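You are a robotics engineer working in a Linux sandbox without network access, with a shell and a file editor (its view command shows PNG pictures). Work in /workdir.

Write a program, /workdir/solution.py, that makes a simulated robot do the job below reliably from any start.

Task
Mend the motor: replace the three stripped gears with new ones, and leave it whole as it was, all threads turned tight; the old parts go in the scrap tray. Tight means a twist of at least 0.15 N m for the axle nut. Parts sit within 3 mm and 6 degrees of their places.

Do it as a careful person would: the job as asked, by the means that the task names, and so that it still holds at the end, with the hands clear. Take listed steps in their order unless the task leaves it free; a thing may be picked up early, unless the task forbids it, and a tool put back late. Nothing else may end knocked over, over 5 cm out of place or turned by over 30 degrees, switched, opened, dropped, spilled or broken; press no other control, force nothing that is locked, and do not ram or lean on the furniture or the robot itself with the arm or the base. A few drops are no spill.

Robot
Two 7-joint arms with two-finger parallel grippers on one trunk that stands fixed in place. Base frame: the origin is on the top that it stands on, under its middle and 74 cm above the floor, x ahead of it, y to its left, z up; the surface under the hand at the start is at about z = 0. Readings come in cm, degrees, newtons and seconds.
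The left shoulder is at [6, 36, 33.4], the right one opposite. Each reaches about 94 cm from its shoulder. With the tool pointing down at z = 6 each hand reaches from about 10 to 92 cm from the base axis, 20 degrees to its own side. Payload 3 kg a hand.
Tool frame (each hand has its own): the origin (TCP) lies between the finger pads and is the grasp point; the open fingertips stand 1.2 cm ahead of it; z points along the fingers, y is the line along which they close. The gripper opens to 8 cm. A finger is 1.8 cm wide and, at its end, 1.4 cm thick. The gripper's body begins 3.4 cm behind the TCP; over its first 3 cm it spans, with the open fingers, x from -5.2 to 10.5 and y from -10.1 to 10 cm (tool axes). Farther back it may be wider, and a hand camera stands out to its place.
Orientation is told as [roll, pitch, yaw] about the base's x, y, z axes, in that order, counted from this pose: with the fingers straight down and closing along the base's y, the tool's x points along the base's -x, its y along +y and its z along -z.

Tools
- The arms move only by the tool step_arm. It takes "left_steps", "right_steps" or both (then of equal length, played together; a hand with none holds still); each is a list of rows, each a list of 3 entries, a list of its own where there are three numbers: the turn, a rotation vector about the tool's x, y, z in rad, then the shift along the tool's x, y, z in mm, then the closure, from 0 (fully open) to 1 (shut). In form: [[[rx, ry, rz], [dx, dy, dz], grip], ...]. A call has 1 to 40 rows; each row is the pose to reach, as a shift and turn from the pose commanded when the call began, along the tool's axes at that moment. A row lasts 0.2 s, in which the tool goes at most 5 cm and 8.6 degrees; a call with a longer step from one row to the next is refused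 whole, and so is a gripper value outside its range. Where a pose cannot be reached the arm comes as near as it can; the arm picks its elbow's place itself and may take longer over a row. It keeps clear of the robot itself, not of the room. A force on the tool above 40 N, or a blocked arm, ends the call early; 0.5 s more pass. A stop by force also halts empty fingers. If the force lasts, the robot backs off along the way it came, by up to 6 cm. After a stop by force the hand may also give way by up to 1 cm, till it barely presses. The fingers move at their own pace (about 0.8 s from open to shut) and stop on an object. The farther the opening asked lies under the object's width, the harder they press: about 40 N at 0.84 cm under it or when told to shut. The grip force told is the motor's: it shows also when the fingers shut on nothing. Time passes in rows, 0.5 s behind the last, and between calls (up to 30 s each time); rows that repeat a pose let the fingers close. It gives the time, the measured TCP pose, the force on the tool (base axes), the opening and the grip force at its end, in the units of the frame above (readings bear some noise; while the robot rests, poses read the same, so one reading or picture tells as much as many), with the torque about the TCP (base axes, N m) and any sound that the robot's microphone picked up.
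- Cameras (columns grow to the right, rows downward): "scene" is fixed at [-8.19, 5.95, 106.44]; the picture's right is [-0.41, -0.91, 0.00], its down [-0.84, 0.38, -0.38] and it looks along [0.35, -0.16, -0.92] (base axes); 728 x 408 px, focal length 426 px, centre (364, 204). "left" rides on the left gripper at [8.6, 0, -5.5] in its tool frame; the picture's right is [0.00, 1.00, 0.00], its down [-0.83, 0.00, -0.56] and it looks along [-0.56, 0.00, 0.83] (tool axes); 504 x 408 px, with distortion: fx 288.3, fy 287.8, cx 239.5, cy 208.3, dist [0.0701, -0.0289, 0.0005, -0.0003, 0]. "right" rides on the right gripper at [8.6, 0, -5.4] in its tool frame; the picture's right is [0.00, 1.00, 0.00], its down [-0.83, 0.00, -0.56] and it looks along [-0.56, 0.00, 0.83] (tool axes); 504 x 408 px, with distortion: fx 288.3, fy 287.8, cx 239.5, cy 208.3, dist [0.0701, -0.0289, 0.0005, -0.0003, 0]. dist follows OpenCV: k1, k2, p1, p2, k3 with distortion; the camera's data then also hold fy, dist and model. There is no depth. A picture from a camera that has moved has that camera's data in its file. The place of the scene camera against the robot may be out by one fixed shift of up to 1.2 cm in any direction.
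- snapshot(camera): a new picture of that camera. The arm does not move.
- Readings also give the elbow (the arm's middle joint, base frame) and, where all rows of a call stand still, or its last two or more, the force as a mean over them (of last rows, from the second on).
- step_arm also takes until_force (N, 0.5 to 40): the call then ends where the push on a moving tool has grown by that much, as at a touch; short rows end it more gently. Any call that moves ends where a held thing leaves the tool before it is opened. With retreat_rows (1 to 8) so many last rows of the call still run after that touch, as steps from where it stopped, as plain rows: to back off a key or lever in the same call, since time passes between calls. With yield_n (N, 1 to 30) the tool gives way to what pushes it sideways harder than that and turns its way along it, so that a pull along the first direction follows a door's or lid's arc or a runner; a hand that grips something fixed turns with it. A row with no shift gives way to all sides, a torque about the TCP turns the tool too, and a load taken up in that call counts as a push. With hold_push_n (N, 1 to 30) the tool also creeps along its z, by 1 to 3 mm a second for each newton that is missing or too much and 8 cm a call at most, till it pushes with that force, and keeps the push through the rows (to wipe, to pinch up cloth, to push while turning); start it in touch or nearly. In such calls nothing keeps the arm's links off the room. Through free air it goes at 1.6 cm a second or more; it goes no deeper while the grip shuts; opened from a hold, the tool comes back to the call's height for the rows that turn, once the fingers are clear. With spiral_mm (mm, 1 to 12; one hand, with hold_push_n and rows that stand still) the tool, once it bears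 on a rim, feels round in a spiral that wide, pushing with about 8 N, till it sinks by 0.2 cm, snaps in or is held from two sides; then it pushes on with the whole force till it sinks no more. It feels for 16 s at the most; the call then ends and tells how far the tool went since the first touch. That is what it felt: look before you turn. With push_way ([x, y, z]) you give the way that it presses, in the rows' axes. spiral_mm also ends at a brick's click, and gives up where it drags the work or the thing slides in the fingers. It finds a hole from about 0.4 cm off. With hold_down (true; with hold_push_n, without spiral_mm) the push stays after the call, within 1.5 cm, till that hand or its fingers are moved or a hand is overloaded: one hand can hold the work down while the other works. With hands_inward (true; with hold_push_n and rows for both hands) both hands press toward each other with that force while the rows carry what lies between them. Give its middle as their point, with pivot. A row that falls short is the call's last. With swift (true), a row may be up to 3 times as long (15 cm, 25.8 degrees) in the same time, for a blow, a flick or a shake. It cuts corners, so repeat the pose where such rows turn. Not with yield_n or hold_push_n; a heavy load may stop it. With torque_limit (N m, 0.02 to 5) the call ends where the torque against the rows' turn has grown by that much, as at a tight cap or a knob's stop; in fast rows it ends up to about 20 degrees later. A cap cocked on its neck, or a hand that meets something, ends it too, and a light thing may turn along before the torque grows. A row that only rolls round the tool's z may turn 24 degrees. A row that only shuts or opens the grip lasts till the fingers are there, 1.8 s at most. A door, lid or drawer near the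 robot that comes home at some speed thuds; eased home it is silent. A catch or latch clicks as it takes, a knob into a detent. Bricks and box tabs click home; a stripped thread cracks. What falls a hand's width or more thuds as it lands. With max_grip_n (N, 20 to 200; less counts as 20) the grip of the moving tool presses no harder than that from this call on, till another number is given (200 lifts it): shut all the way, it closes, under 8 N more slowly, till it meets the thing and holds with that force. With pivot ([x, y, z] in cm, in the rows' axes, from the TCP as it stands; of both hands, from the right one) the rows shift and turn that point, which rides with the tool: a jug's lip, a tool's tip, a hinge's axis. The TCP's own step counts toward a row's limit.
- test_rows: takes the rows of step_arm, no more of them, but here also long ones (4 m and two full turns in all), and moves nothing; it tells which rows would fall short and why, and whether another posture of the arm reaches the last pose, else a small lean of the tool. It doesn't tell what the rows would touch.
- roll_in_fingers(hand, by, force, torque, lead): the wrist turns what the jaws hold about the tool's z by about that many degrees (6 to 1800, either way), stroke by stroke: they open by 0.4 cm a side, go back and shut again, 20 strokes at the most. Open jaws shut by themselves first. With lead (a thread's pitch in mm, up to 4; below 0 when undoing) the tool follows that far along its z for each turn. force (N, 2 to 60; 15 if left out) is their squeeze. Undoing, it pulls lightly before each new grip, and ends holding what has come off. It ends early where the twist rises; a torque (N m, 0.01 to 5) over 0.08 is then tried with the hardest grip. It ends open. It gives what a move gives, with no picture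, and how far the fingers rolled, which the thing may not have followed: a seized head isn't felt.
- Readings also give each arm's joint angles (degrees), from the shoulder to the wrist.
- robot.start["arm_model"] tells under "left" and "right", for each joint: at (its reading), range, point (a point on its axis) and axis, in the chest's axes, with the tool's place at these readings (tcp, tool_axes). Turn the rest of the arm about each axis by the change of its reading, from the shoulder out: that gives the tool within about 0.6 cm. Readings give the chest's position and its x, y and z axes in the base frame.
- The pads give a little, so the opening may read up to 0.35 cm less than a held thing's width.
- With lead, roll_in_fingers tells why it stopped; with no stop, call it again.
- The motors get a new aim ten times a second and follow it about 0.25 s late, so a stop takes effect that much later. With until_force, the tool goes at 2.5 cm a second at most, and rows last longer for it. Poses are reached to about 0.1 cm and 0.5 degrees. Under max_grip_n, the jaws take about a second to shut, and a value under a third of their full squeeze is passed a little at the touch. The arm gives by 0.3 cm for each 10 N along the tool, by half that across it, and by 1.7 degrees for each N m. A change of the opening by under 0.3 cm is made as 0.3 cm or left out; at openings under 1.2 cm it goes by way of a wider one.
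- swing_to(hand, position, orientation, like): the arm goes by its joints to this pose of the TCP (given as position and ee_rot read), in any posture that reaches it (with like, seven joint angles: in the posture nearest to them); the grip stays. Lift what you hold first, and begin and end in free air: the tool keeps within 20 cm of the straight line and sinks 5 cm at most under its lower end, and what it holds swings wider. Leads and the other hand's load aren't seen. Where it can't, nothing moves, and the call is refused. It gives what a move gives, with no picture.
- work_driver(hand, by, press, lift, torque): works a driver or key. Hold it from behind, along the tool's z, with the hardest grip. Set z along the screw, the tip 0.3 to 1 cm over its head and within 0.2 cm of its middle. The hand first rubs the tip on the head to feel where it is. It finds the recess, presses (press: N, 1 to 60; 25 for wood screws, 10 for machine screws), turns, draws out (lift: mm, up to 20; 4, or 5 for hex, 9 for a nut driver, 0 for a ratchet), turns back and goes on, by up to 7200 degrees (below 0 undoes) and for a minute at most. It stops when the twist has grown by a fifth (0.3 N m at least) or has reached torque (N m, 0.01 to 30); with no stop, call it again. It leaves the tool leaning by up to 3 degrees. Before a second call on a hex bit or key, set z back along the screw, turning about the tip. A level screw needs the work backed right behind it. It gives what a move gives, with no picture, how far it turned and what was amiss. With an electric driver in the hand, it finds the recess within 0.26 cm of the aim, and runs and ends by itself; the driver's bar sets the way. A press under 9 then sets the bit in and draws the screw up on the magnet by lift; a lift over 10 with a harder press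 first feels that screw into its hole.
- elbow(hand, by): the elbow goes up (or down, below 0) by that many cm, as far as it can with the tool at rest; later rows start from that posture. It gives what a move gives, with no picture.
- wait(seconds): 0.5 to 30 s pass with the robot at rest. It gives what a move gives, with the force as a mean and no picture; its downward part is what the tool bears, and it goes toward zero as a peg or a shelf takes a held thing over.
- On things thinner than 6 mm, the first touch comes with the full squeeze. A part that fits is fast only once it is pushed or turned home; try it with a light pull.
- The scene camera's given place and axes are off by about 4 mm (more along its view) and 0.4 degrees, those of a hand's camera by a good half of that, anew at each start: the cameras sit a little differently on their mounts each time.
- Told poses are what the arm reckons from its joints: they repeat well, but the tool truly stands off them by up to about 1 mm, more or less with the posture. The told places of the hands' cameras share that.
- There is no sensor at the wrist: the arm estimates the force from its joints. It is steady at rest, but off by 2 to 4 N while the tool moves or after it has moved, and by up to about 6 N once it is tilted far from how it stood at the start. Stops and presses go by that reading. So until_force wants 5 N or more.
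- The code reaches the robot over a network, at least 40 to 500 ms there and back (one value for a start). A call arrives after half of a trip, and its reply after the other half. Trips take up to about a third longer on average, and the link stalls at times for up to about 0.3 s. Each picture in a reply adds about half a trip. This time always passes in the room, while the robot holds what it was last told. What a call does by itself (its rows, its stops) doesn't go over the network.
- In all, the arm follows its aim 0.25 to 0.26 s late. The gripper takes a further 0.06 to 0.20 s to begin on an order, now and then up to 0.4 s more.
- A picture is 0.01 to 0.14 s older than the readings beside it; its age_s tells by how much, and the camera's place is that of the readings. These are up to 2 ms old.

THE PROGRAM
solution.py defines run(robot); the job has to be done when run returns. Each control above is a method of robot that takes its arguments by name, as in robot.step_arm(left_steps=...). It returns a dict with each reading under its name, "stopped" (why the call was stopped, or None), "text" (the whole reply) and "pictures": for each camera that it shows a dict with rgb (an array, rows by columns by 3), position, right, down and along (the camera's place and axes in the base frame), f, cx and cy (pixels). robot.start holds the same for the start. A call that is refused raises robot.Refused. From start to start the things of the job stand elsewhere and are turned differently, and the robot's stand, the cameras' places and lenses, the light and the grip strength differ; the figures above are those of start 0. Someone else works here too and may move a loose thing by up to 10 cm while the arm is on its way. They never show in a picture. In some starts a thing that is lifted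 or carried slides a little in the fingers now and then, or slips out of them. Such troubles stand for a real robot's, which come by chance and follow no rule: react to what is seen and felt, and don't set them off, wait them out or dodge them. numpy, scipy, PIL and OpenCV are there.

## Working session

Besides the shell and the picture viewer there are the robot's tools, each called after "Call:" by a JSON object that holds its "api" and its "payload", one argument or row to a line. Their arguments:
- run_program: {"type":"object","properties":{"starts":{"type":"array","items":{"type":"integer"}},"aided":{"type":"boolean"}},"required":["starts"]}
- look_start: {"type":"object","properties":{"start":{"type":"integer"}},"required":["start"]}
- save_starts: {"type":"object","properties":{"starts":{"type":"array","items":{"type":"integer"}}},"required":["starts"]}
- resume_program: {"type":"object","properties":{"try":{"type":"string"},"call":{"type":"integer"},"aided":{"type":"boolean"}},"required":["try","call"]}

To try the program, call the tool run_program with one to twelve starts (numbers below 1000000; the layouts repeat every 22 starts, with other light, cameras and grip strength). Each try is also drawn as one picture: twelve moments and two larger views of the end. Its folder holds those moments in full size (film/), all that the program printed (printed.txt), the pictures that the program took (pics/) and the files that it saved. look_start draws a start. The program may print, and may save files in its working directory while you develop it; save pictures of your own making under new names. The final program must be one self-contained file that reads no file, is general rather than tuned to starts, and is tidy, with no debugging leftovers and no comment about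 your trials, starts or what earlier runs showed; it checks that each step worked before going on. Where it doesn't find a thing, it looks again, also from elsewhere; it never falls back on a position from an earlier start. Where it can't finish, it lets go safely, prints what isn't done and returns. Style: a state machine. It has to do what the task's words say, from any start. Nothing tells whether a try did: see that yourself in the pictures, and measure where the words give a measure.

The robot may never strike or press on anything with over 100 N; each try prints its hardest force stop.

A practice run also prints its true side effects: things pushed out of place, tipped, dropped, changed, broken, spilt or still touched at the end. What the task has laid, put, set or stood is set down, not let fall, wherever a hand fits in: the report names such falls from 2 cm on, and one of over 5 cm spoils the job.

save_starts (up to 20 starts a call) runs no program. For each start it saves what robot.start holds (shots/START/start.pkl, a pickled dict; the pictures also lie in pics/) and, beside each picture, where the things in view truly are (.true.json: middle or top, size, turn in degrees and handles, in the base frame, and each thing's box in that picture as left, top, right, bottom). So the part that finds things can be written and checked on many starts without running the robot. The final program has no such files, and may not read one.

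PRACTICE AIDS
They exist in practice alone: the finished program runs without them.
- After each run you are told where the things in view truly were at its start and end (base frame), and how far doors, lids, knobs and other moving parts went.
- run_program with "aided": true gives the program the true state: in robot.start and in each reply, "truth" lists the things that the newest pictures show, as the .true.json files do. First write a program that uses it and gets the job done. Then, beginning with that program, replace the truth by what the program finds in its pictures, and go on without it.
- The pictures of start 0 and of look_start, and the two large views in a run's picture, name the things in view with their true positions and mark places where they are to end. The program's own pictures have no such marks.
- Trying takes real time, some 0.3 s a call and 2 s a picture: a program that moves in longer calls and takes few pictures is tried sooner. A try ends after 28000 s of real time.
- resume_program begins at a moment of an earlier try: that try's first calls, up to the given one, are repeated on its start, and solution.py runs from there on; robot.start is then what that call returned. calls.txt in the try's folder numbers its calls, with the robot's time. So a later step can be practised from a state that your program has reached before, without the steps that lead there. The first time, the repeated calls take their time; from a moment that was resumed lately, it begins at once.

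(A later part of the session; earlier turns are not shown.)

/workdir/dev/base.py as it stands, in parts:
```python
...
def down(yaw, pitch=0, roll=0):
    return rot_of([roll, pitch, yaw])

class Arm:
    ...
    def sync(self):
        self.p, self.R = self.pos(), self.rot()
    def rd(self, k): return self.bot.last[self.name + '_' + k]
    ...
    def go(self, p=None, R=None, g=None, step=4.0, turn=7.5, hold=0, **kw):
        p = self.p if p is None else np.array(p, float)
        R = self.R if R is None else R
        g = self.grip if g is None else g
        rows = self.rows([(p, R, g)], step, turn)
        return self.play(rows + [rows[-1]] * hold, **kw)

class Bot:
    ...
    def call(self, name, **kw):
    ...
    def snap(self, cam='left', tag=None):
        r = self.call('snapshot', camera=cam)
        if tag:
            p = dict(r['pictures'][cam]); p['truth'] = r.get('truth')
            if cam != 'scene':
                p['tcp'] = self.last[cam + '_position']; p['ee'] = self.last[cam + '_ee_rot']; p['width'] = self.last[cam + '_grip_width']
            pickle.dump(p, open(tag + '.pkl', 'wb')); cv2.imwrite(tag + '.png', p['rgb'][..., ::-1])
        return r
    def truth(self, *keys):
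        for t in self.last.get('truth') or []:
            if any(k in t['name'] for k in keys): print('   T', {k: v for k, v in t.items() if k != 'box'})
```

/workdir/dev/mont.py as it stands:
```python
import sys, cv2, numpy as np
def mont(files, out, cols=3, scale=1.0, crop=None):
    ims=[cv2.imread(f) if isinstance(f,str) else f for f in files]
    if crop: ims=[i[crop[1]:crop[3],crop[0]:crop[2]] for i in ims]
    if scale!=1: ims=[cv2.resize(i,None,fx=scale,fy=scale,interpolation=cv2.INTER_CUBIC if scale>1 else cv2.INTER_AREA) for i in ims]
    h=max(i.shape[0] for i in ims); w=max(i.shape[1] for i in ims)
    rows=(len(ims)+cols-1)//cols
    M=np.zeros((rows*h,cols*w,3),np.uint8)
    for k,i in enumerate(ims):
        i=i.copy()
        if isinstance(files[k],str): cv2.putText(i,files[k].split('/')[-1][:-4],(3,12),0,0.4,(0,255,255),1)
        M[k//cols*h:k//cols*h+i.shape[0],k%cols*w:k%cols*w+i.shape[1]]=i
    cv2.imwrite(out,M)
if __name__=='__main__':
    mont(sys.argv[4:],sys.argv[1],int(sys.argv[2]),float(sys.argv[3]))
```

View /workdir/v/a.png

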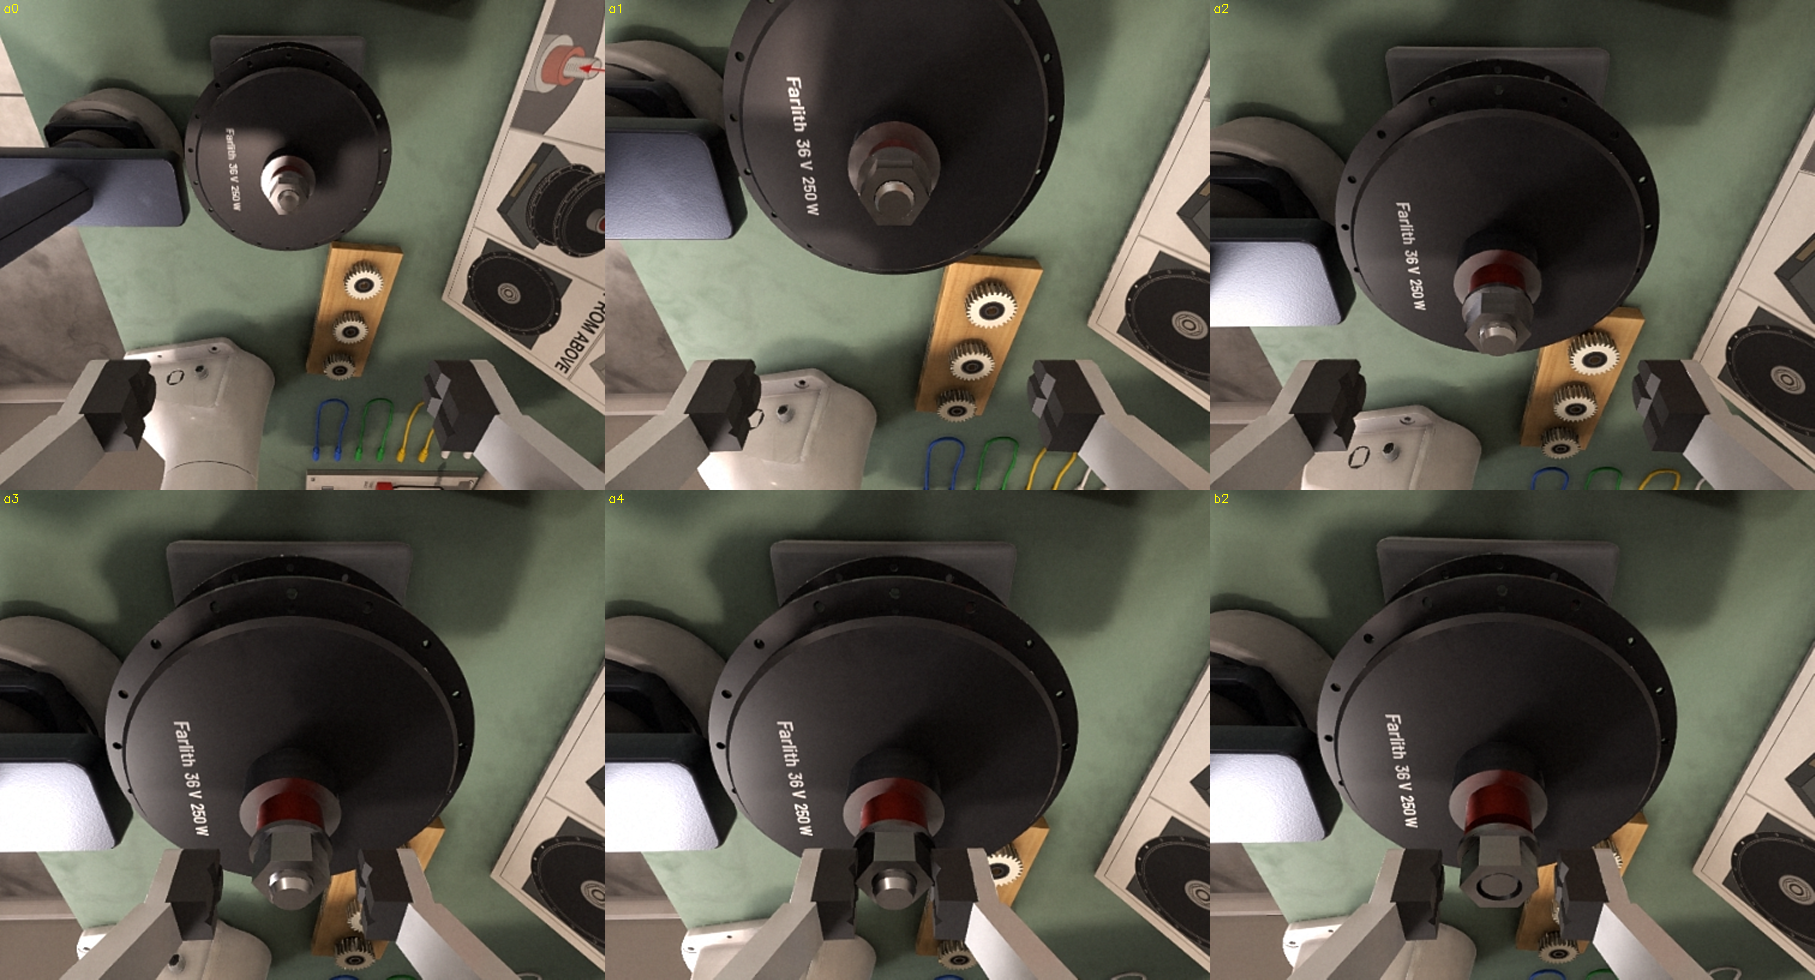

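```bash
cd /workdir && cat > solution.py <<'EOF'
import sys; sys.path.insert(0,'/workdir/dev')
from base import *
def run(robot):
    b=Bot(robot); L=b.L
    c=np.array([15,2,0.])
    L.go(c+[0,0,16.4],down(-90),g=0.55)
    for i in range(3):
        r=b.call('roll_in_fingers',hand='left',by=-1080,force=30,lead=-1.5); L.sync()
        print(r['text'])
        b.snap('left',f'b{i}'); b.truth('nut','spacer')
        if L.rd('grip_force')>5: break
EOF
cat runs/005_start4/calls.txt | tail -3
```

```text
15 84.8 s snapshot
16 121.1 s roll_in_fingers
17 121.4 s snapshot
```

Call:
{"api": "resume_program", "payload": {
  "try": "005_start4",
  "call": 16,
  "aided": true
}}

```text
start 4: the program ran to its end; ended at 218 s after 5 calls; force stops 0; side effects: mot nut is still touched; picture: runs/006_start4/film.png
truly, at the start (base frame, cm): planet gear middle [23.6, -14.4, 2.9], turned -95.0 degrees; planet gear middle [22.9, -21.8, 2.9], turned -64.0 degrees; planet gear middle [22.2, -29.3, 2.9], turned -33.0 degrees; hub shell middle [15.0, 2.0, 9.0], turned -90.0 degrees; axle nut middle [15.0, 2.0, 14.9], turned -90.0 degrees; mot scrap top [24.6, 22.5, 0.4], turned -101.0 degrees; hub motor leaflet middle [44.0, 2.0, 13.3], turned -90.0 degrees
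truly, at the end (base frame, cm): planet gear middle [23.6, -14.4, 2.9], turned -95.0 degrees; planet gear middle [22.9, -21.8, 2.9], turned -64.0 degrees; planet gear middle [22.2, -29.3, 2.9], turned -33.0 degrees; hub shell middle [15.0, 2.0, 9.0], turned -90.0 degrees; axle spacer middle [15.0, 2.0, 13.7], turned -90.0 degrees; axle nut middle [15.0, 2.0, 16.4], turned 60.0 degrees; mot scrap top [24.6, 22.5, 0.4], turned -101.0 degrees; hub motor core middle [15.0, 2.0, 8.0], turned -90.0 degrees; scrap tray middle [24.6, 22.5, 1.5], turned -101.0 degrees; hub motor leaflet middle [44.0, 2.0, 13.3], turned -90.0 degrees; gear board middle [22.9, -21.8, 1.5], turned -95.0 degrees
ight_mean force: [1.37, -1.05, 1.77]', 'fingers rolled: -870.0', 'strokes: 6']
t: 186.2
left_position: [15.05, 2.03, 16.77]
left_ee_rot: [0.2, -0.4, 61.1]
left_force: [2.0, 1.1, -1.0]
left_mean force: [1.97, 1.11, -0.93]
left_torque: [0.1, 0.37, 0.05]
left_grip_width: 3.31
left_grip_force: 0.0
left_joint angles: [29.0, -23.0, 52.7, 162.7, 31.4, 36.4, 114.1]
left_elbow: [-4.01, 34.0, 64.41]
right_position: [62.43, -30.04, 40.46]
right_ee_rot: [-0.2, 0.1, 0.1]
right_force: [1.5, -1.1, 1.9]
right_mean force: [1.37, -1.05, 1.77]
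right_torque: [0.16, 0.11, 0.0]
right_grip_width: 7.99
right_grip_force: 0.0
right_joint angles: [3.9, 1.1, 2.2, 106.3, -0.2, 72.6, 6.0]
right_elbow: [14.8, -35.09, 64.79]
chest position: [0.01, 0.0, 33.41]
chest axes: [[1.0, 0.0, 0.0], [0.0, 1.0, 0.0], [0.0, 0.0, 1.0]]
fingers rolled: -870.0
strokes: 6
## 3 None snapshot {'camera': 'left'}   
   T {'name': 'axle spacer', 'centre': [15.0, 2.0, 13.7], 'size': [2.2, 2.2, 1.3], 'yaw': -90.0, 'tilt': 0, 'foot_top_z': [13.0, 14.3]}
   T {'name': 'axle nut', 'centre': [15.0, 2.0, 15.8], 'size': [2.5, 2.5, 1.2], 'yaw': 60.0, 'tilt': 0, 'foot_top_z': [15.2, 16.4]}
## 4 217.2 roll_in_fingers {'by': -1080, 'force': 30, 'lead': -1.5} [15.01, 2.01, 17.33] [0.3, -0.3, 61.2] [-0.8, 2.7, -0.7] [-0.15, -0.03, 0.2] 2.12 26.4 STOP it has come off its thread and is still held ['fingers rolled: -360.0', 'strokes: 3', 'stopped: it has come off its thread and is still held']
t: 217.2
left_position: [15.01, 2.01, 17.33]
left_ee_rot: [0.3, -0.3, 61.2]
left_force: [-0.8, 2.7, -0.7]
left_torque: [-0.15, -0.03, 0.2]
left_grip_width: 2.12
left_grip_force: 26.4
left_joint angles: [24.0, -27.4, 58.2, 161.9, 37.5, 40.1, 109.8]
left_elbow: [-6.58, 33.9, 63.49]
right_position: [62.43, -30.03, 40.46]
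right_ee_rot: [-0.2, 0.1, 0.1]
right_force: [0.2, -1.1, 1.3]
right_torque: [0.22, -0.04, -0.06]
right_grip_width: 7.99
right_grip_force: 0.1
right_joint angles: [3.9, 1.1, 2.2, 106.3, -0.2, 72.6, 6.0]
right_elbow: [14.8, -35.09, 64.79]
chest position: [0.01, 0.0, 33.41]
chest axes: [[1.0, 0.0, 0.0], [0.0, 1.0, 0.0], [0.0, 0.0, 1.0]]
fingers rolled: -360.0
strokes: 3
stopped: it has come off its thread and is still held
## 5 None snapshot {'camera': 'left'}   
   T {'name': 'axle spacer', 'centre': [15.0, 2.0, 13.7], 'size': [2.2, 2.2, 1.3], 'yaw': -90.0, 'tilt': 0, 'foot_top_z': [13.0, 14.3]}
   T {'name': 'axle nut', 'centre': [15.0, 2.0, 16.4], 'size': [2.5, 2.5, 1.2], 'yaw': 60.0, 'tilt': 1, 'foot_top_z': [15.8, 17.0]}
```

```bash
cd /workdir && cat runs/006_start4/calls.txt | tail -4; cat > solution.py <<'EOF'
import sys; sys.path.insert(0,'/workdir/dev')
from base import *
def run(robot):
    b=Bot(robot); L=b.L; L.grip=1.0
    c=np.array([15,2,0.])
    b.snap('left','c0')
    L.go(c+[0,0,21]); b.snap('left','c1')
    L.go(c+[0,0,24],down(-90)); b.snap('left','c2')
    L.go([30,30,24],down(-90))
    L.go([38,40,20],down(-90)); b.snap('left','c3')
    L.go([38,40,4])
    L.go([38,40,1.2],until_force=6); b.truth('nut')
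    L.go(g=0.5); L.go([38,40,6]); b.snap('left','c4'); b.truth('nut')
    L.go([38,40,24]);L.go([25,20,24]); L.go(c+[0,0,22]); 
    L.go(c+[0,0,18]);b.snap('left','c5')
    L.go(c+[0,0,14.4]); L.go(g=1.0); b.snap('left','c6')
    L.go(c+[0,0,19],step=1); b.snap('left','c7'); b.truth('spacer')
    L.go(c+[0,0,24]); L.go([30,30,24]); L.go([38,34,20]); L.go([38,34,4]); L.go([38,34,1.0],until_force=6)
    L.go(g=0.5); L.go([38,34,6]); b.snap('left','c8'); b.truth('nut','spacer')
    L.go([38,34,24]);L.go([25,20,24]); L.go(c+[0,0,22],g=0.3); 
    L.go(c+[0,0,18]);b.snap('left','c9')
    L.go(c+[0,0,13.0],step=1); b.snap('left','d0')
    L.go(g=1.0,max_grip_n=60); b.snap('left','d1'); b.truth('shell')
    b.call('wait',seconds=0.5)
    L.go(c+[0,0,14],step=0.5); b.call('wait',seconds=0.5); b.snap('left','d2'); b.truth('shell')
    L.go(c+[0,0,26],step=1); b.call('wait',seconds=0.5); b.snap('left','d3'); b.snap('scene','d4');b.truth('shell','gear','carr','core')
    print(b.last['truth'])
EOF
```

```text
18 186.2 s roll_in_fingers
19 186.5 s snapshot
20 217.2 s roll_in_fingers
21 217.5 s snapshot
```

Call:
{"api": "resume_program", "payload": {
  "try": "006_start4",
  "call": 20,
  "aided": true
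}}

```text
start 4: the program ran to its end; ended at 282 s after 49 calls; force stops 0; side effects: mot shell is still touched; picture: runs/007_start4/film.png
truly, at the start (base frame, cm): planet gear middle [23.6, -14.4, 2.9], turned -95.0 degrees; planet gear middle [22.9, -21.8, 2.9], turned -64.0 degrees; planet gear middle [22.2, -29.3, 2.9], turned -33.0 degrees; hub shell middle [15.0, 2.0, 9.0], turned -90.0 degrees; axle nut middle [15.0, 2.0, 14.9], turned -90.0 degrees; mot scrap top [24.6, 22.5, 0.4], turned -101.0 degrees; hub motor leaflet middle [44.0, 2.0, 13.3], turned -90.0 degrees
truly, at the end (base frame, cm): planet gear middle [23.6, -14.4, 2.9], turned -95.0 degrees; planet gear middle [22.9, -21.8, 2.9], turned -64.0 degrees; planet gear middle [22.2, -29.3, 2.9], turned -33.0 degrees; hub shell middle [14.9, 2.0, 21.9], turned -90.0 degrees; axle spacer middle [38.0, 33.9, 0.7], turned -90.0 degrees; axle nut middle [38.0, 40.0, 0.6], turned -91.0 degrees; hub motor core middle [15.0, 2.0, 8.0], turned -90.0 degrees; hub motor leaflet middle [44.0, 2.0, 13.3], turned -90.0 degrees; scrap tray middle [24.6, 22.5, 1.5], turned -101.0 degrees; gear board middle [22.9, -21.8, 1.5], turned -95.0 degrees
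': -90.0, 'tilt': 0, 'foot_top_z': [5.8, 13.8]}
## 46 280.3 step_arm {} [14.87, 2.09, 26.05] [-0.1, -0.2, -89.8] [2.2, 1.6, -8.0] [-0.06, 0.49, 0.03] 3.38 39.1  
## 47 281.5 wait {'seconds': 0.5}   ['left_mean force: [2.24, 1.62, -7.82]', 'right_mean force: [1.2, 0.38, 2.6]']
## 48 None snapshot {'camera': 'left'}   
## 49 None snapshot {'camera': 'scene'}   
   T {'name': 'planet gear', 'centre': [23.6, -14.4, 2.9], 'size': [4.3, 4.3, 1.2], 'yaw': -95.0, 'tilt': 0, 'foot_top_z': [2.3, 3.5]}
   T {'name': 'planet gear', 'centre': [22.9, -21.8, 2.9], 'size': [4.3, 4.3, 1.2], 'yaw': -64.0, 'tilt': 0, 'foot_top_z': [2.3, 3.5]}
   T {'name': 'planet gear', 'centre': [22.2, -29.3, 2.9], 'size': [4.3, 4.3, 1.2], 'yaw': -33.0, 'tilt': 0, 'foot_top_z': [2.3, 3.5]}
   T {'name': 'hub shell', 'centre': [14.9, 2.0, 21.9], 'size': [13.9, 13.9, 8.0], 'yaw': -90.0, 'tilt': 0, 'foot_top_z': [17.9, 26.0]}
   T {'name': 'hub motor core', 'centre': [15.0, 2.0, 8.0], 'size': [14.0, 12.2, 15.9], 'yaw': -90.0, 'tilt': 0, 'foot_top_z': [0.0, 15.9]}
   T {'name': 'gear board', 'centre': [22.9, -21.8, 1.5], 'size': [22.0, 8.0, 2.9], 'yaw': -95.0, 'tilt': 0, 'foot_top_z': [0.0, 2.9]}
[{'name': 'planet gear', 'centre': [23.6, -14.4, 2.9], 'size': [4.3, 4.3, 1.2], 'yaw': -95.0, 'tilt': 0, 'foot_top_z': [2.3, 3.5]}, {'name': 'planet gear', 'centre': [22.9, -21.8, 2.9], 'size': [4.3, 4.3, 1.2], 'yaw': -64.0, 'tilt': 0, 'foot_top_z': [2.3, 3.5]}, {'name': 'planet gear', 'centre': [22.2, -29.3, 2.9], 'size': [4.3, 4.3, 1.2], 'yaw': -33.0, 'tilt': 0, 'foot_top_z': [2.3, 3.5]}, {'name': 'hub shell', 'centre': [14.9, 2.0, 21.9], 'size': [13.9, 13.9, 8.0], 'yaw': -90.0, 'tilt': 0, 'foot_top_z': [17.9, 26.0]}, {'name': 'axle spacer', 'centre': [38.0, 33.9, 0.7], 'size': [2.2, 2.2, 1.3], 'yaw': -90.0, 'tilt':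 0, 'foot_top_z': [0.0, 1.3]}, {'name': 'axle nut', 'centre': [38.0, 40.0, 0.6], 'size': [2.5, 2.5, 1.2], 'yaw': -91.0, 'tilt': 0, 'foot_top_z': [0.0, 1.2]}, {'name': 'hub motor core', 'centre': [15.0, 2.0, 8.0], 'size': [14.0, 12.2, 15.9], 'yaw': -90.0, 'tilt': 0, 'foot_top_z': [0.0, 15.9]}, {'name': 'hub motor leaflet', 'centre': [44.0, 2.0, 13.3], 'size': [42.0, 19.3, 26.5], 'yaw': -90.0, 'tilt': 0, 'foot_top_z': [0.0, 26.5]}, {'name': 'scrap tray', 'centre': [24.6, 22.5, 1.5], 'size': [20.0, 13.0, 3.0], 'yaw': -101.0, 'tilt': 0, 'foot_top_z': [0.0, 3.0]}, {'name': 'gear board', 'centre': [22.9, -21.8, 1.5], 'size': [22.0, 8.0, 2.9], 'yaw': -95.0, 'tilt': 0, 'foot_top_z': [0.0, 2.9]}]
```

```bash
cd /workdir && grep -v "^\[" runs/007_start4/printed.txt | cut -c1-220 | head -60; cd runs/007_start4; python3 ../../dev/mont.py ../../v/a.png 4 0.95 c0.png c1.png c3.png c4.png c5.png c6.png c7.png c8.png c9.png d1.png d3.png
```

```text
## 1 None snapshot {'camera': 'left'}   
## 2 218.6 step_arm {} [15.02, 1.95, 21.08] [0.3, -0.3, 61.2] [1.0, 0.0, -0.2] [0.17, 0.34, 0.02] 2.12 26.5  
## 3 None snapshot {'camera': 'left'}   
## 4 223.8 step_arm {} [15.0, 2.0, 23.88] [0.0, -0.2, -82.5] [1.2, 2.3, 0.0] [-0.26, 0.31, 0.14] 2.12 26.6  
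## 5 224.7 step_arm {} [15.01, 1.99, 24.0] [0.1, -0.2, -89.6] [-2.1, 0.3, -1.5] [0.07, 0.06, 0.08] 2.12 26.2  
## 6 None snapshot {'camera': 'left'}   
## 7 227.9 step_arm {} [29.94, 30.02, 24.03] [-0.1, -0.2, -89.8] [0.6, 1.4, -1.5] [-0.09, 0.12, 0.04] 2.12 26.2  
## 8 229.4 step_arm {} [37.97, 39.97, 19.94] [-0.1, -0.2, -89.8] [0.1, 0.2, -1.4] [-0.06, 0.05, 0.04] 2.12 26.4  
## 9 None snapshot {'camera': 'left'}   
## 10 231.8 step_arm {} [37.98, 40.06, 4.04] [-0.1, -0.1, -89.7] [0.8, 0.7, 0.0] [0.26, 0.28, 0.08] 2.12 26.5  
## 11 233.9 step_arm {'until_force': 6} [37.97, 40.05, 1.47] [-0.1, -0.1, -89.8] [0.7, 0.0, 0.4] [0.0, 0.24, 0.15] 2.12 25.8 STOP stopped in row 1 (left hand): the force on the tool changed by as much as was asked; the c
   T {'name': 'axle nut', 'centre': [38.0, 40.0, 0.6], 'size': [2.5, 2.5, 1.2], 'yaw': -91.0, 'tilt': 0, 'foot_top_z': [0.0, 1.2]}
## 12 235.3 step_arm {} [37.97, 40.05, 1.46] [-0.1, -0.1, -89.8] [0.7, 0.0, 0.4] [-0.01, 0.23, 0.15] 4.0 0.1  ['left_mean force: [0.64, -0.05, 0.47]', 'right_mean force: [1.22, -0.05, 2.56]']
## 13 236.4 step_arm {} [37.97, 39.94, 5.99] [-0.1, -0.2, -89.7] [-0.7, 0.2, -1.6] [0.11, 0.08, 0.13] 4.0 0.1  
## 14 None snapshot {'camera': 'left'}   
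   T {'name': 'axle nut', 'centre': [38.0, 40.0, 0.6], 'size': [2.5, 2.5, 1.2], 'yaw': -91.0, 'tilt': 0, 'foot_top_z': [0.0, 1.2]}
## 15 238.8 step_arm {} [37.88, 39.88, 24.05] [0.1, -0.1, -89.8] [0.8, -1.2, -1.2] [0.2, 0.16, 0.16] 4.0 0.1  
## 16 240.8 step_arm {} [24.87, 19.97, 23.94] [0.1, 0.1, -89.7] [1.2, 2.1, -1.5] [-0.15, 0.31, 0.16] 4.0 0.0  
## 17 243.1 step_arm {} [14.81, 1.95, 21.94] [0.0, 0.0, -89.7] [-0.9, -0.6, -1.6] [0.05, -0.09, -0.03] 4.0 0.0  
## 18 244.1 step_arm {} [14.84, 2.0, 17.95] [-0.1, -0.1, -89.8] [1.1, 3.1, -1.6] [-0.11, 0.2, 0.02] 4.0 0.1  
## 19 None snapshot {'camera': 'left'}   
## 20 245.7 step_arm {} [14.87, 2.05, 14.33] [-0.1, -0.1, -89.8] [-0.6, 1.0, -0.8] [-0.07, 0.0, -0.07] 4.0 0.0  
## 21 247.5 step_arm {} [14.96, 2.05, 14.35] [0.1, -0.2, -90.1] [3.9, 0.8, -1.7] [-0.07, 0.14, 0.01] 2.12 26.7  ['left_mean force: [2.0, 0.99, -1.46]', 'right_mean force: [0.8, 0.78, 1.57]']
## 22 None snapshot {'camera': 'left'}   
## 23 249.7 step_arm {} [14.78, 2.03, 18.93] [0.0, -0.2, -90.2] [-1.0, 2.2, -2.6] [-0.21, -0.01, 0.09] 2.12 26.8  
## 24 None snapshot {'camera': 'left'}   
   T {'name': 'axle spacer', 'centre': [14.8, 2.0, 18.2], 'size': [2.2, 2.2, 1.3], 'yaw': -90.0, 'tilt': 0, 'foot_top_z': [17.6, 18.9]}
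## 25 251.2 step_arm {} [14.85, 1.97, 23.91] [0.0, -0.2, -90.2] [2.0, 2.0, -0.9] [-0.18, 0.42, 0.09] 2.12 26.3  
## 26 253.8 step_arm {} [29.91, 30.03, 23.97] [-0.1, -0.2, -89.9] [2.3, 0.4, -1.6] [0.11, 0.29, 0.29] 2.12 26.7  
## 27 255.2 step_arm {} [37.96, 33.93, 20.0] [0.0, -0.1, -89.8] [-1.1, -1.5, -0.6] [0.33, -0.13, 0.1] 2.12 26.7  
## 28 256.7 step_arm {} [37.99, 33.98, 3.94] [0.0, 0.0, -89.8] [-0.1, 0.1, 0.2] [0.09, 0.09, 0.22] 2.12 26.8  
## 29 259.0 step_arm {'until_force': 6} [37.94, 34.01, 1.31] [-0.1, 0.0, -89.8] [-0.3, 0.6, 0.7] [0.01, 0.18, 0.15] 2.12 26.5 STOP stopped in row 1 (left hand): the force on the tool changed by as much as was asked; the 
## 30 260.1 step_arm {} [37.94, 34.01, 1.31] [-0.1, 0.0, -89.8] [-0.3, 0.6, -0.5] [0.01, 0.15, 0.15] 4.03 0.0  ['left_mean force: [-0.2, 0.67, -0.42]', 'right_mean force: [0.83, 0.36, 2.41]']
## 31 261.3 step_arm {} [38.02, 33.97, 5.99] [-0.1, -0.1, -89.8] [2.2, -0.4, 1.6] [0.05, 0.28, 0.07] 4.03 0.0  
## 32 None snapshot {'camera': 'left'}   
   T {'name': 'axle spacer', 'centre': [38.0, 33.9, 0.7], 'size': [2.2, 2.2, 1.3], 'yaw': -90.0, 'tilt': 0, 'foot_top_z': [0.0, 1.3]}
   T {'name': 'axle nut', 'centre': [38.0, 40.0, 0.6], 'size': [2.5, 2.5, 1.2], 'yaw': -91.0, 'tilt': 0, 'foot_top_z': [0.0, 1.2]}
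## 33 263.4 step_arm {} [37.93, 33.94, 24.06] [0.1, -0.1, -89.8] [0.9, 1.2, -1.1] [-0.01, 0.15, 0.08] 4.03 0.1  
## 34 265.2 step_arm {} [24.94, 20.11, 24.04] [0.2, 0.1, -89.7] [2.3, -0.7, -2.2] [0.12, 0.39, 0.06] 4.03 0.0  
## 35 267.6 step_arm {} [14.91, 2.08, 22.04] [-0.1, 0.0, -89.7] [0.7, 1.0, -2.3] [0.06, 0.14, 0.05] 5.62 0.2  
## 36 268.5 step_arm {} [14.96, 2.08, 17.97] [-0.2, -0.1, -89.8] [1.2, 2.4, -2.3] [-0.11, 0.16, 0.13] 5.62 0.0  
## 37 None snapshot {'camera': 'left'}   
## 38 271.1 step_arm {} [14.92, 2.04, 13.05] [-0.1, -0.2, -89.8] [2.2, 0.4, 0.4] [0.1, 0.33, -0.07] 5.62 0.1  
## 39 None snapshot {'camera': 'left'}   
## 40 272.7 step_arm {'max_grip_n': 60} [14.99, 2.08, 13.07] [-0.1, -0.2, -89.7] [4.4, 1.7, -1.3] [-0.03, 0.15, -0.03] 3.38 38.9  ['left_mean force: [3.61, 1.22, -0.45]', 'right_mean force: [1.1, 0.3, 2.61]']
## 41 None snapshot {'camera': 'left'}   
   T {'name': 'hub shell', 'centre': [15.0, 2.0, 9.0], 'size': [13.9, 13.9, 8.0], 'yaw': -90.0, 'tilt': 0, 'foot_top_z': [5.0, 13.0]}
## 42 274.3 wait {'seconds': 0.5}   ['left_mean force: [4.3, 1.74, -0.97]', 'right_mean force: [1.14, 0.31, 2.58]']
## 43 275.5 step_arm {} [15.0, 2.07, 13.87] [-0.1, -0.2, -89.8] [3.2, 0.4, -6.7] [-0.04, 0.27, 0.02] 3.38 39.3  
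## 44 276.7 wait {'seconds': 0.5}   ['left_mean force: [2.55, 0.8, -6.28]', 'right_mean force: [1.16, 0.34, 2.59]']
## 45 None snapshot {'camera': 'left'}   
   T {'name': 'hub shell', 'centre': [15.0, 2.0, 9.8], 'size': [13.9, 13.9, 8.0], 'yaw': -90.0, 'tilt': 0, 'foot_top_z': [5.8, 13.8]}
## 46 280.3 step_arm {} [14.87, 2.09, 26.05] [-0.1, -0.2, -89.8] [2.2, 1.6, -8.0] [-0.06, 0.49, 0.03] 3.38 39.1  
## 47 281.5 wait {'seconds': 0.5}   ['left_mean force: [2.24, 1.62, -7.82]', 'right_mean force: [1.2, 0.38, 2.6]']
## 48 None snapshot {'camera': 'left'}   
## 49 None snapshot {'camera': 'scene'}   
   T {'name': 'planet gear', 'centre': [23.6, -14.4, 2.9], 'size': [4.3, 4.3, 1.2], 'yaw': -95.0, 'tilt': 0, 'foot_top_z': [2.3, 3.5]}
   T {'name': 'planet gear', 'centre': [22.9, -21.8, 2.9], 'size': [4.3, 4.3, 1.2], 'yaw': -64.0, 'tilt': 0, 'foot_top_z': [2.3, 3.5]}
   T {'name': 'planet gear', 'centre': [22.2, -29.3, 2.9], 'size': [4.3, 4.3, 1.2], 'yaw': -33.0, 'tilt': 0, 'foot_top_z': [2.3, 3.5]}
   T {'name': 'hub shell', 'centre': [14.9, 2.0, 21.9], 'size': [13.9, 13.9, 8.0], 'yaw': -90.0, 'tilt': 0, 'foot_top_z': [17.9, 26.0]}
```

View /workdir/v/a.png

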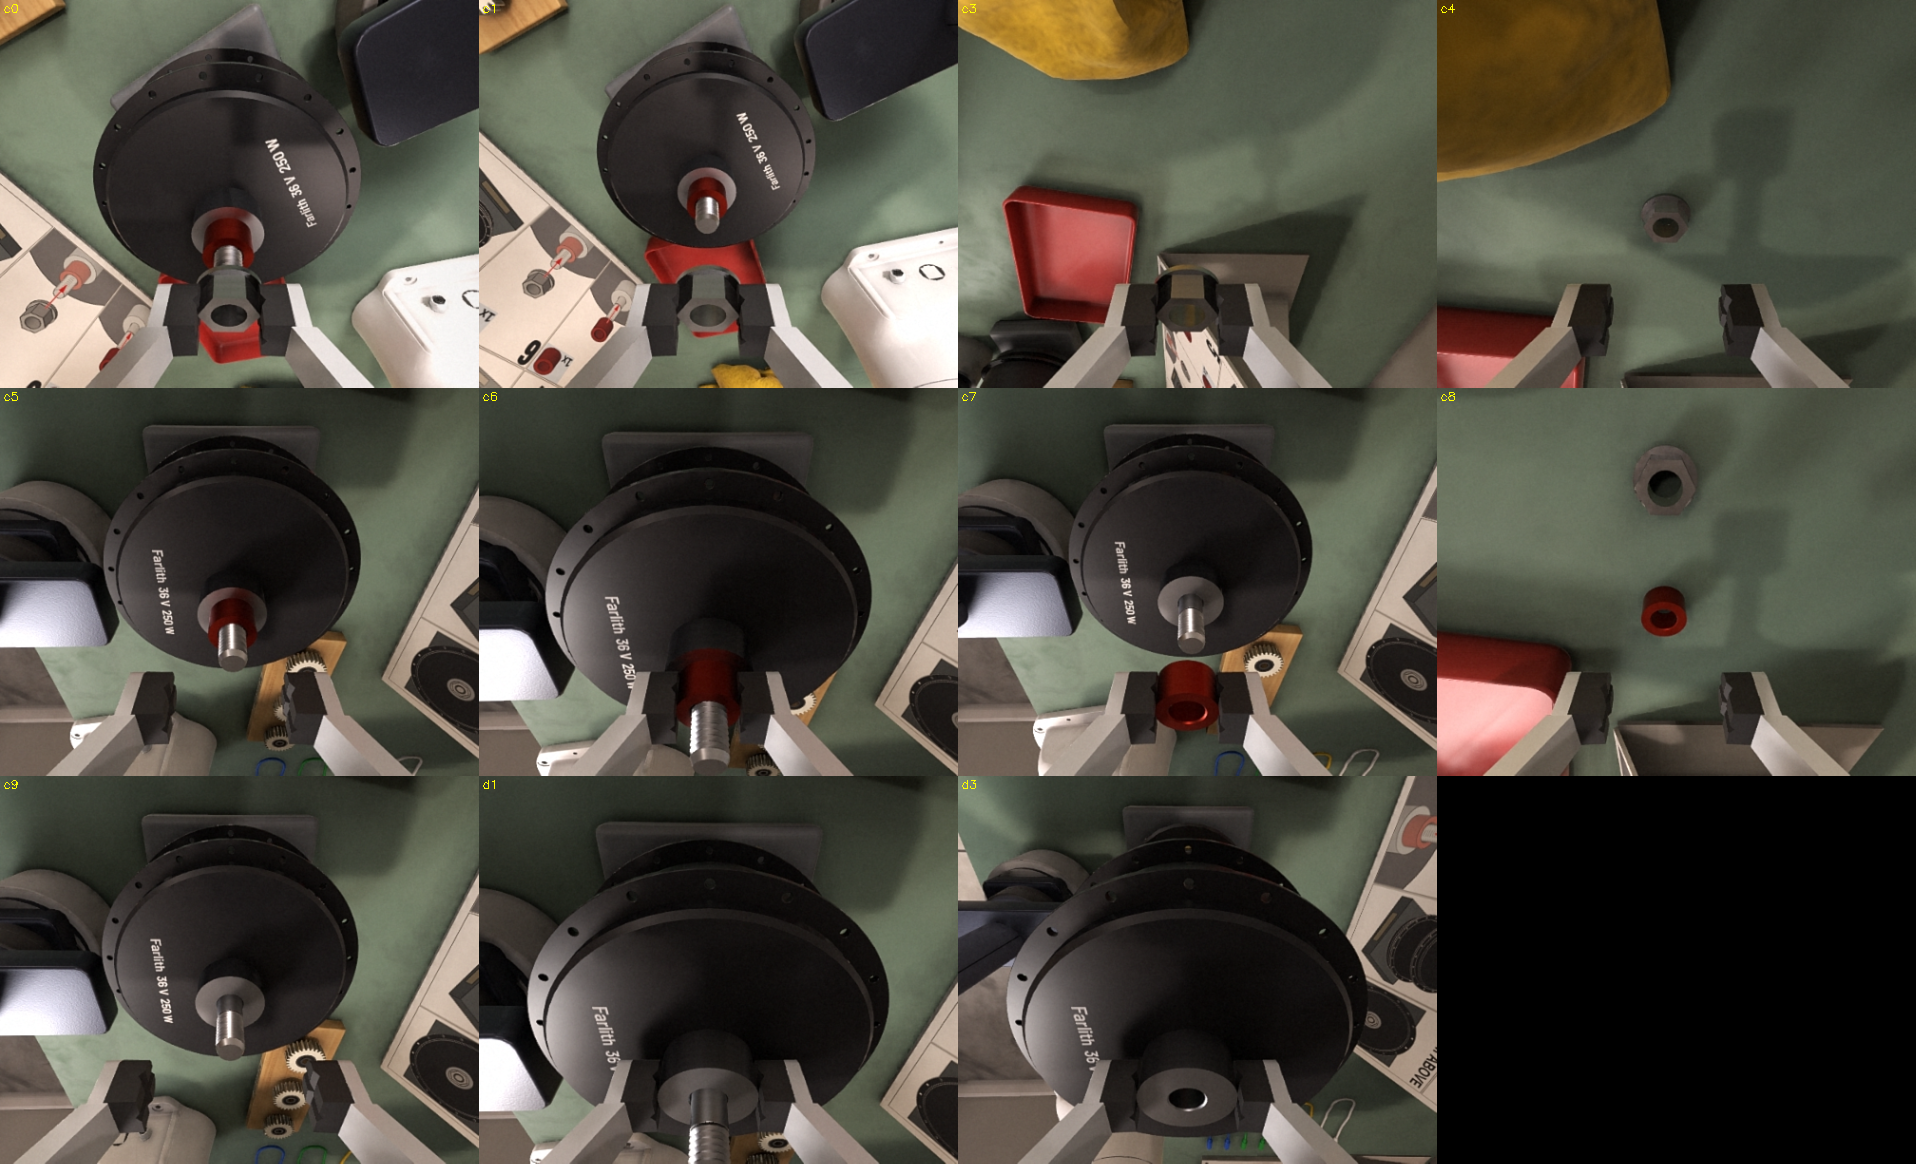

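```bash
cd /workdir && cat runs/007_start4/calls.txt | tail -2; cat > solution.py <<'EOF'
import sys; sys.path.insert(0,'/workdir/dev')
from base import *
def run(robot):
    b=Bot(robot); L=b.L; L.grip=1.0
    c=np.array([15,2,0.])
    L.go([25,20,26],down(-90),step=2.5); L.go([40,36,26],step=2.5); L.go([54,36,26],step=2.5); L.go([54,36,10],step=2.5)
    L.go([54,36,7.5],until_force=8); b.truth('shell')
    L.go(g=0.2); L.go([54,36,14]); b.snap('left','c4'); b.truth('shell')
    L.go([54,36,24]);L.go([30,32,24]); L.go(c+[0,0,22],g=0); b.snap('left','e0'); b.snap('scene','e0s')
    L.go(c+[0,-6,19]);b.snap('left','e1'); b.truth('gear','carr','plate','core','spider')
    L.go(c+[0,-8,15]);b.snap('left','e2')
    L.go(c+[0,-8,19]);
    L.go(c+[-4,-6,19],down(-130));b.snap('left','e3')
    L.go(c+[0,0,19],down(-180));b.snap('left','e4')
    L.go(c+[0,0,15],down(-180));b.snap('left','e5')
    L.go(c+[0,0,19],down(-180));
    print(b.last['truth'])
EOF
```

```text
68 281.8 s snapshot
69 282.2 s snapshot
```

Call:
{"api": "resume_program", "payload": {
  "try": "007_start4",
  "call": 67,
  "aided": true
}}

```text
start 4: the program ran to its end; ended at 316 s after 25 calls; force stops 0; side effects: none; picture: runs/008_start4/film.png
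truly, at the start (base frame, cm): planet gear middle [23.6, -14.4, 2.9], turned -95.0 degrees; planet gear middle [22.9, -21.8, 2.9], turned -64.0 degrees; planet gear middle [22.2, -29.3, 2.9], turned -33.0 degrees; hub shell middle [15.0, 2.0, 9.0], turned -90.0 degrees; axle nut middle [15.0, 2.0, 14.9], turned -90.0 degrees; mot scrap top [24.6, 22.5, 0.4], turned -101.0 degrees; hub motor leaflet middle [44.0, 2.0, 13.3], turned -90.0 degrees
truly, at the end (base frame, cm): planet gear middle [23.6, -14.4, 2.9], turned -95.0 degrees; planet gear middle [22.9, -21.8, 2.9], turned -64.0 degrees; planet gear middle [22.2, -29.3, 2.9], turned -33.0 degrees; retaining plate middle [14.1, 2.0, 10.3], turned -90.0 degrees; hub shell middle [54.2, 35.9, 4.0], turned -90.0 degrees; axle spacer middle [38.0, 33.9, 0.7], turned -90.0 degrees; axle nut middle [38.0, 40.0, 0.6], turned -91.0 degrees; stripped gear middle [11.6, 2.0, 8.9], turned -180.0 degrees; stripped gear middle [16.7, -0.9, 8.9], turned -60.0 degrees; stripped gear middle [16.7, 4.9, 8.9], turned 60.0 degrees; hub motor core middle [15.0, 2.0, 8.0], turned -90.0 degrees; scrap tray middle [24.6, 22.5, 1.5], turned -101.0 degrees; hub motor leaflet middle [44.0, 2.0, 13.3], turned -90.0 degrees; gear board middle [22.9, -21.8, 1.5], turned -95.0 degrees
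1.0 step_arm {} [11.93, -1.78, 19.17] [0.0, 0.0, -130.1] [2.0, 0.3, -2.7] [-0.02, 0.19, 0.04] 7.99 0.1  
## 20 None snapshot {'camera': 'left'}   
## 21 313.5 step_arm {} [15.95, 4.19, 19.17] [-0.1, -0.2, 179.8] [1.3, 1.9, 0.4] [-0.13, 0.33, 0.24] 7.99 0.0  
## 22 None snapshot {'camera': 'left'}   
## 23 314.9 step_arm {} [15.95, 4.2, 15.17] [0.0, 0.1, 179.8] [2.1, -0.1, -0.6] [0.11, 0.22, 0.09] 7.99 0.0  
## 24 None snapshot {'camera': 'left'}   
## 25 316.3 step_arm {} [15.92, 4.24, 19.14] [0.2, 0.2, 179.7] [-0.2, 0.3, -1.3] [0.16, 0.15, -0.01] 7.99 0.1  
[{'name': 'planet gear', 'centre': [23.6, -14.4, 2.9], 'size': [4.3, 4.3, 1.2], 'yaw': -95.0, 'tilt': 0, 'foot_top_z': [2.3, 3.5]}, {'name': 'planet gear', 'centre': [22.9, -21.8, 2.9], 'size': [4.3, 4.3, 1.2], 'yaw': -64.0, 'tilt': 0, 'foot_top_z': [2.3, 3.5]}, {'name': 'planet gear', 'centre': [22.2, -29.3, 2.9], 'size': [4.3, 4.3, 1.2], 'yaw': -33.0, 'tilt': 0, 'foot_top_z': [2.3, 3.5]}, {'name': 'retaining plate', 'centre': [14.1, 2.0, 10.3], 'size': [7.6, 6.9, 1.4], 'yaw': -90.0, 'tilt': 0, 'foot_top_z': [9.6, 11.0]}, {'name': 'hub shell', 'centre': [54.2, 35.9, 4.0], 'size': [13.9, 13.9, 8.0], 'yaw': -90.0, 'tilt': 0, 'foot_top_z': [0.0, 8.0]}, {'name': 'axle spacer', 'centre': [38.0, 33.9, 0.7], 'size': [2.2, 2.2, 1.3], 'yaw': -90.0, 'tilt': 0, 'foot_top_z': [0.0, 1.3]}, {'name': 'axle nut', 'centre': [38.0, 40.0, 0.6], 'size': [2.5, 2.5, 1.2], 'yaw': -91.0, 'tilt': 0, 'foot_top_z': [0.0, 1.2]}, {'name': 'stripped gear', 'centre': [11.6, 2.0, 8.9], 'size': [4.3, 4.3, 1.2], 'yaw': -180.0, 'tilt': 0, 'foot_top_z': [8.3, 9.5]}, {'name': 'stripped gear', 'centre': [16.7, -0.9, 8.9], 'size': [4.3, 4.3, 1.2], 'yaw': -60.0, 'tilt': 0, 'foot_top_z': [8.3, 9.5]}, {'name': 'stripped gear', 'centre': [16.7, 4.9, 8.9], 'size':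 [4.3, 4.3, 1.2], 'yaw': 60.0, 'tilt': 0, 'foot_top_z': [8.3, 9.5]}, {'name': 'mot scrap', 'top': [24.6, 22.5, 0.4], 'size': [19.4, 12.4], 'yaw': -101.0}, {'name': 'hub motor core', 'centre': [15.0, 2.0, 8.0], 'size': [14.0, 12.2, 15.9], 'yaw': -90.0, 'tilt': 0, 'foot_top_z': [0.0, 15.9]}, {'name': 'scrap tray', 'centre': [24.6, 22.5, 1.5], 'size': [20.0, 13.0, 3.0], 'yaw': -101.0, 'tilt': 0, 'foot_top_z': [0.0, 3.0]}, {'name': 'hub motor leaflet', 'centre': [44.0, 2.0, 13.3], 'size': [42.0, 19.3, 26.5], 'yaw': -90.0, 'tilt': 0, 'foot_top_z': [0.0, 26.5]}, {'name': 'gear board', 'centre': [22.9, -21.8, 1.5], 'size': [22.0, 8.0, 2.9], 'yaw': -95.0, 'tilt': 0, 'foot_top_z': [0.0, 2.9]}]
```

```bash
cd /workdir && grep -v "^\[" runs/008_start4/printed.txt | cut -c1-400 | head -40; cd runs/008_start4; python3 ../../dev/mont.py ../../v/a.png 3 1.3 e0.png e1.png e2.png e3.png e4.png e5.png
```

```text
## 1 284.1 step_arm {} [25.09, 19.94, 26.05] [0.1, 0.2, -90.0] [2.1, 0.2, -7.0] [0.06, 0.41, 0.11] 3.38 39.3  
## 2 286.9 step_arm {} [40.15, 35.9, 26.14] [0.2, 0.3, -90.0] [1.0, -0.9, -5.8] [0.12, 0.12, 0.14] 3.38 39.2  
## 3 288.8 step_arm {} [54.18, 35.87, 26.22] [0.1, 0.2, -90.0] [1.8, 1.0, -6.5] [-0.09, 0.25, 0.12] 3.38 39.5  
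## 4 291.1 step_arm {} [54.15, 35.85, 10.19] [0.1, 0.3, -90.0] [0.9, 2.2, -6.5] [-0.1, 0.26, 0.18] 3.38 39.2  
## 5 293.1 step_arm {'until_force': 8} [54.17, 35.89, 8.1] [0.1, 0.3, -90.0] [2.0, 1.5, -7.0] [-0.07, 0.22, 0.13] 3.38 38.5 STOP stopped in row 1 (left hand): the force on the tool changed by as much as was asked; the commanded pose now lies on the row's line, as far along as the tool got ["stopped in row 1 (left hand): the force on the tool changed by as much as was asked; the commanded pose now 
   T {'name': 'hub shell', 'centre': [54.2, 35.9, 4.0], 'size': [13.9, 13.9, 8.0], 'yaw': -90.0, 'tilt': 0, 'foot_top_z': [0.0, 8.0]}
## 6 294.5 step_arm {} [54.19, 35.9, 8.12] [0.1, 0.3, -90.0] [-0.6, 0.2, -2.4] [0.11, 0.01, 0.14] 6.37 0.1  ['left_mean force: [0.2, 0.43, -3.33]', 'right_mean force: [0.69, 0.28, 2.34]']
## 7 295.7 step_arm {} [53.98, 36.02, 14.0] [0.1, 0.2, -90.0] [1.4, 0.6, -1.4] [0.14, 0.17, 0.01] 6.37 0.0  
## 8 None snapshot {'camera': 'left'}   
   T {'name': 'hub shell', 'centre': [54.2, 35.9, 4.0], 'size': [13.9, 13.9, 8.0], 'yaw': -90.0, 'tilt': 0, 'foot_top_z': [0.0, 8.0]}
## 9 297.5 step_arm {} [53.99, 36.07, 24.0] [0.1, 0.2, -90.0] [1.5, -0.4, -0.8] [0.11, 0.3, 0.07] 6.37 0.0  
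## 10 300.0 step_arm {} [29.96, 32.09, 23.96] [0.3, 0.5, -90.1] [-0.1, 2.4, -1.8] [-0.01, 0.08, 0.12] 6.37 0.1  
## 11 302.6 step_arm {} [15.88, 4.24, 22.17] [0.2, 0.3, -90.0] [1.6, 0.4, -3.4] [0.11, 0.17, -0.01] 7.99 0.1  ["left hand out of reach, approached as far as the arm can: row 9 (row 9: the arm would meet the robot's body; short by 2.3 cm and 0.0 degrees)"]
## 12 None snapshot {'camera': 'left'}   
## 13 None snapshot {'camera': 'scene'}   
## 14 305.3 step_arm {} [15.93, -1.88, 19.17] [0.2, 0.5, -90.0] [2.5, 0.6, -1.3] [-0.06, 0.31, -0.04] 7.99 0.1  
## 15 None snapshot {'camera': 'left'}   
   T {'name': 'planet gear', 'centre': [23.6, -14.4, 2.9], 'size': [4.3, 4.3, 1.2], 'yaw': -95.0, 'tilt': 0, 'foot_top_z': [2.3, 3.5]}
   T {'name': 'planet gear', 'centre': [22.9, -21.8, 2.9], 'size': [4.3, 4.3, 1.2], 'yaw': -64.0, 'tilt': 0, 'foot_top_z': [2.3, 3.5]}
   T {'name': 'planet gear', 'centre': [22.2, -29.3, 2.9], 'size': [4.3, 4.3, 1.2], 'yaw': -33.0, 'tilt': 0, 'foot_top_z': [2.3, 3.5]}
   T {'name': 'retaining plate', 'centre': [14.1, 2.0, 10.3], 'size': [7.6, 6.9, 1.4], 'yaw': -90.0, 'tilt': 0, 'foot_top_z': [9.6, 11.0]}
   T {'name': 'stripped gear', 'centre': [11.6, 2.0, 8.9], 'size': [4.3, 4.3, 1.2], 'yaw': -180.0, 'tilt': 0, 'foot_top_z': [8.3, 9.5]}
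   T {'name': 'stripped gear', 'centre': [16.7, -0.9, 8.9], 'size': [4.3, 4.3, 1.2], 'yaw': -60.0, 'tilt': 0, 'foot_top_z': [8.3, 9.5]}
   T {'name': 'stripped gear', 'centre': [16.7, 4.9, 8.9], 'size': [4.3, 4.3, 1.2], 'yaw': 60.0, 'tilt': 0, 'foot_top_z': [8.3, 9.5]}
   T {'name': 'hub motor core', 'centre': [15.0, 2.0, 8.0], 'size': [14.0, 12.2, 15.9], 'yaw': -90.0, 'tilt': 0, 'foot_top_z': [0.0, 15.9]}
   T {'name': 'gear board', 'centre': [22.9, -21.8, 1.5], 'size': [22.0, 8.0, 2.9], 'yaw': -95.0, 'tilt': 0, 'foot_top_z': [0.0, 2.9]}
## 16 307.2 step_arm {} [15.92, -3.8, 15.2] [0.2, 0.4, -90.0] [-0.3, 0.1, 0.5] [-0.07, 0.14, -0.04] 7.99 0.1  
## 17 None snapshot {'camera': 'left'}   
## 18 308.6 step_arm {} [15.96, -3.84, 19.22] [0.2, 0.1, -90.0] [0.9, 0.4, 0.9] [0.17, 0.23, 0.01] 7.99 0.0  
## 19 311.0 step_arm {} [11.93, -1.78, 19.17] [0.0, 0.0, -130.1] [2.0, 0.3, -2.7] [-0.02, 0.19, 0.04] 7.99 0.1  
## 20 None snapshot {'camera': 'left'}   
## 21 313.5 step_arm {} [15.95, 4.19, 19.17] [-0.1, -0.2, 179.8] [1.3, 1.9, 0.4] [-0.13, 0.33, 0.24] 7.99 0.0  
## 22 None snapshot {'camera': 'left'}   
## 23 314.9 step_arm {} [15.95, 4.2, 15.17] [0.0, 0.1, 179.8] [2.1, -0.1, -0.6] [0.11, 0.22, 0.09] 7.99 0.0  
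## 24 None snapshot {'camera': 'left'}   
## 25 316.3 step_arm {} [15.92, 4.24, 19.14] [0.2, 0.2, 179.7] [-0.2, 0.3, -1.3] [0.16, 0.15, -0.01] 7.99 0.1  
```

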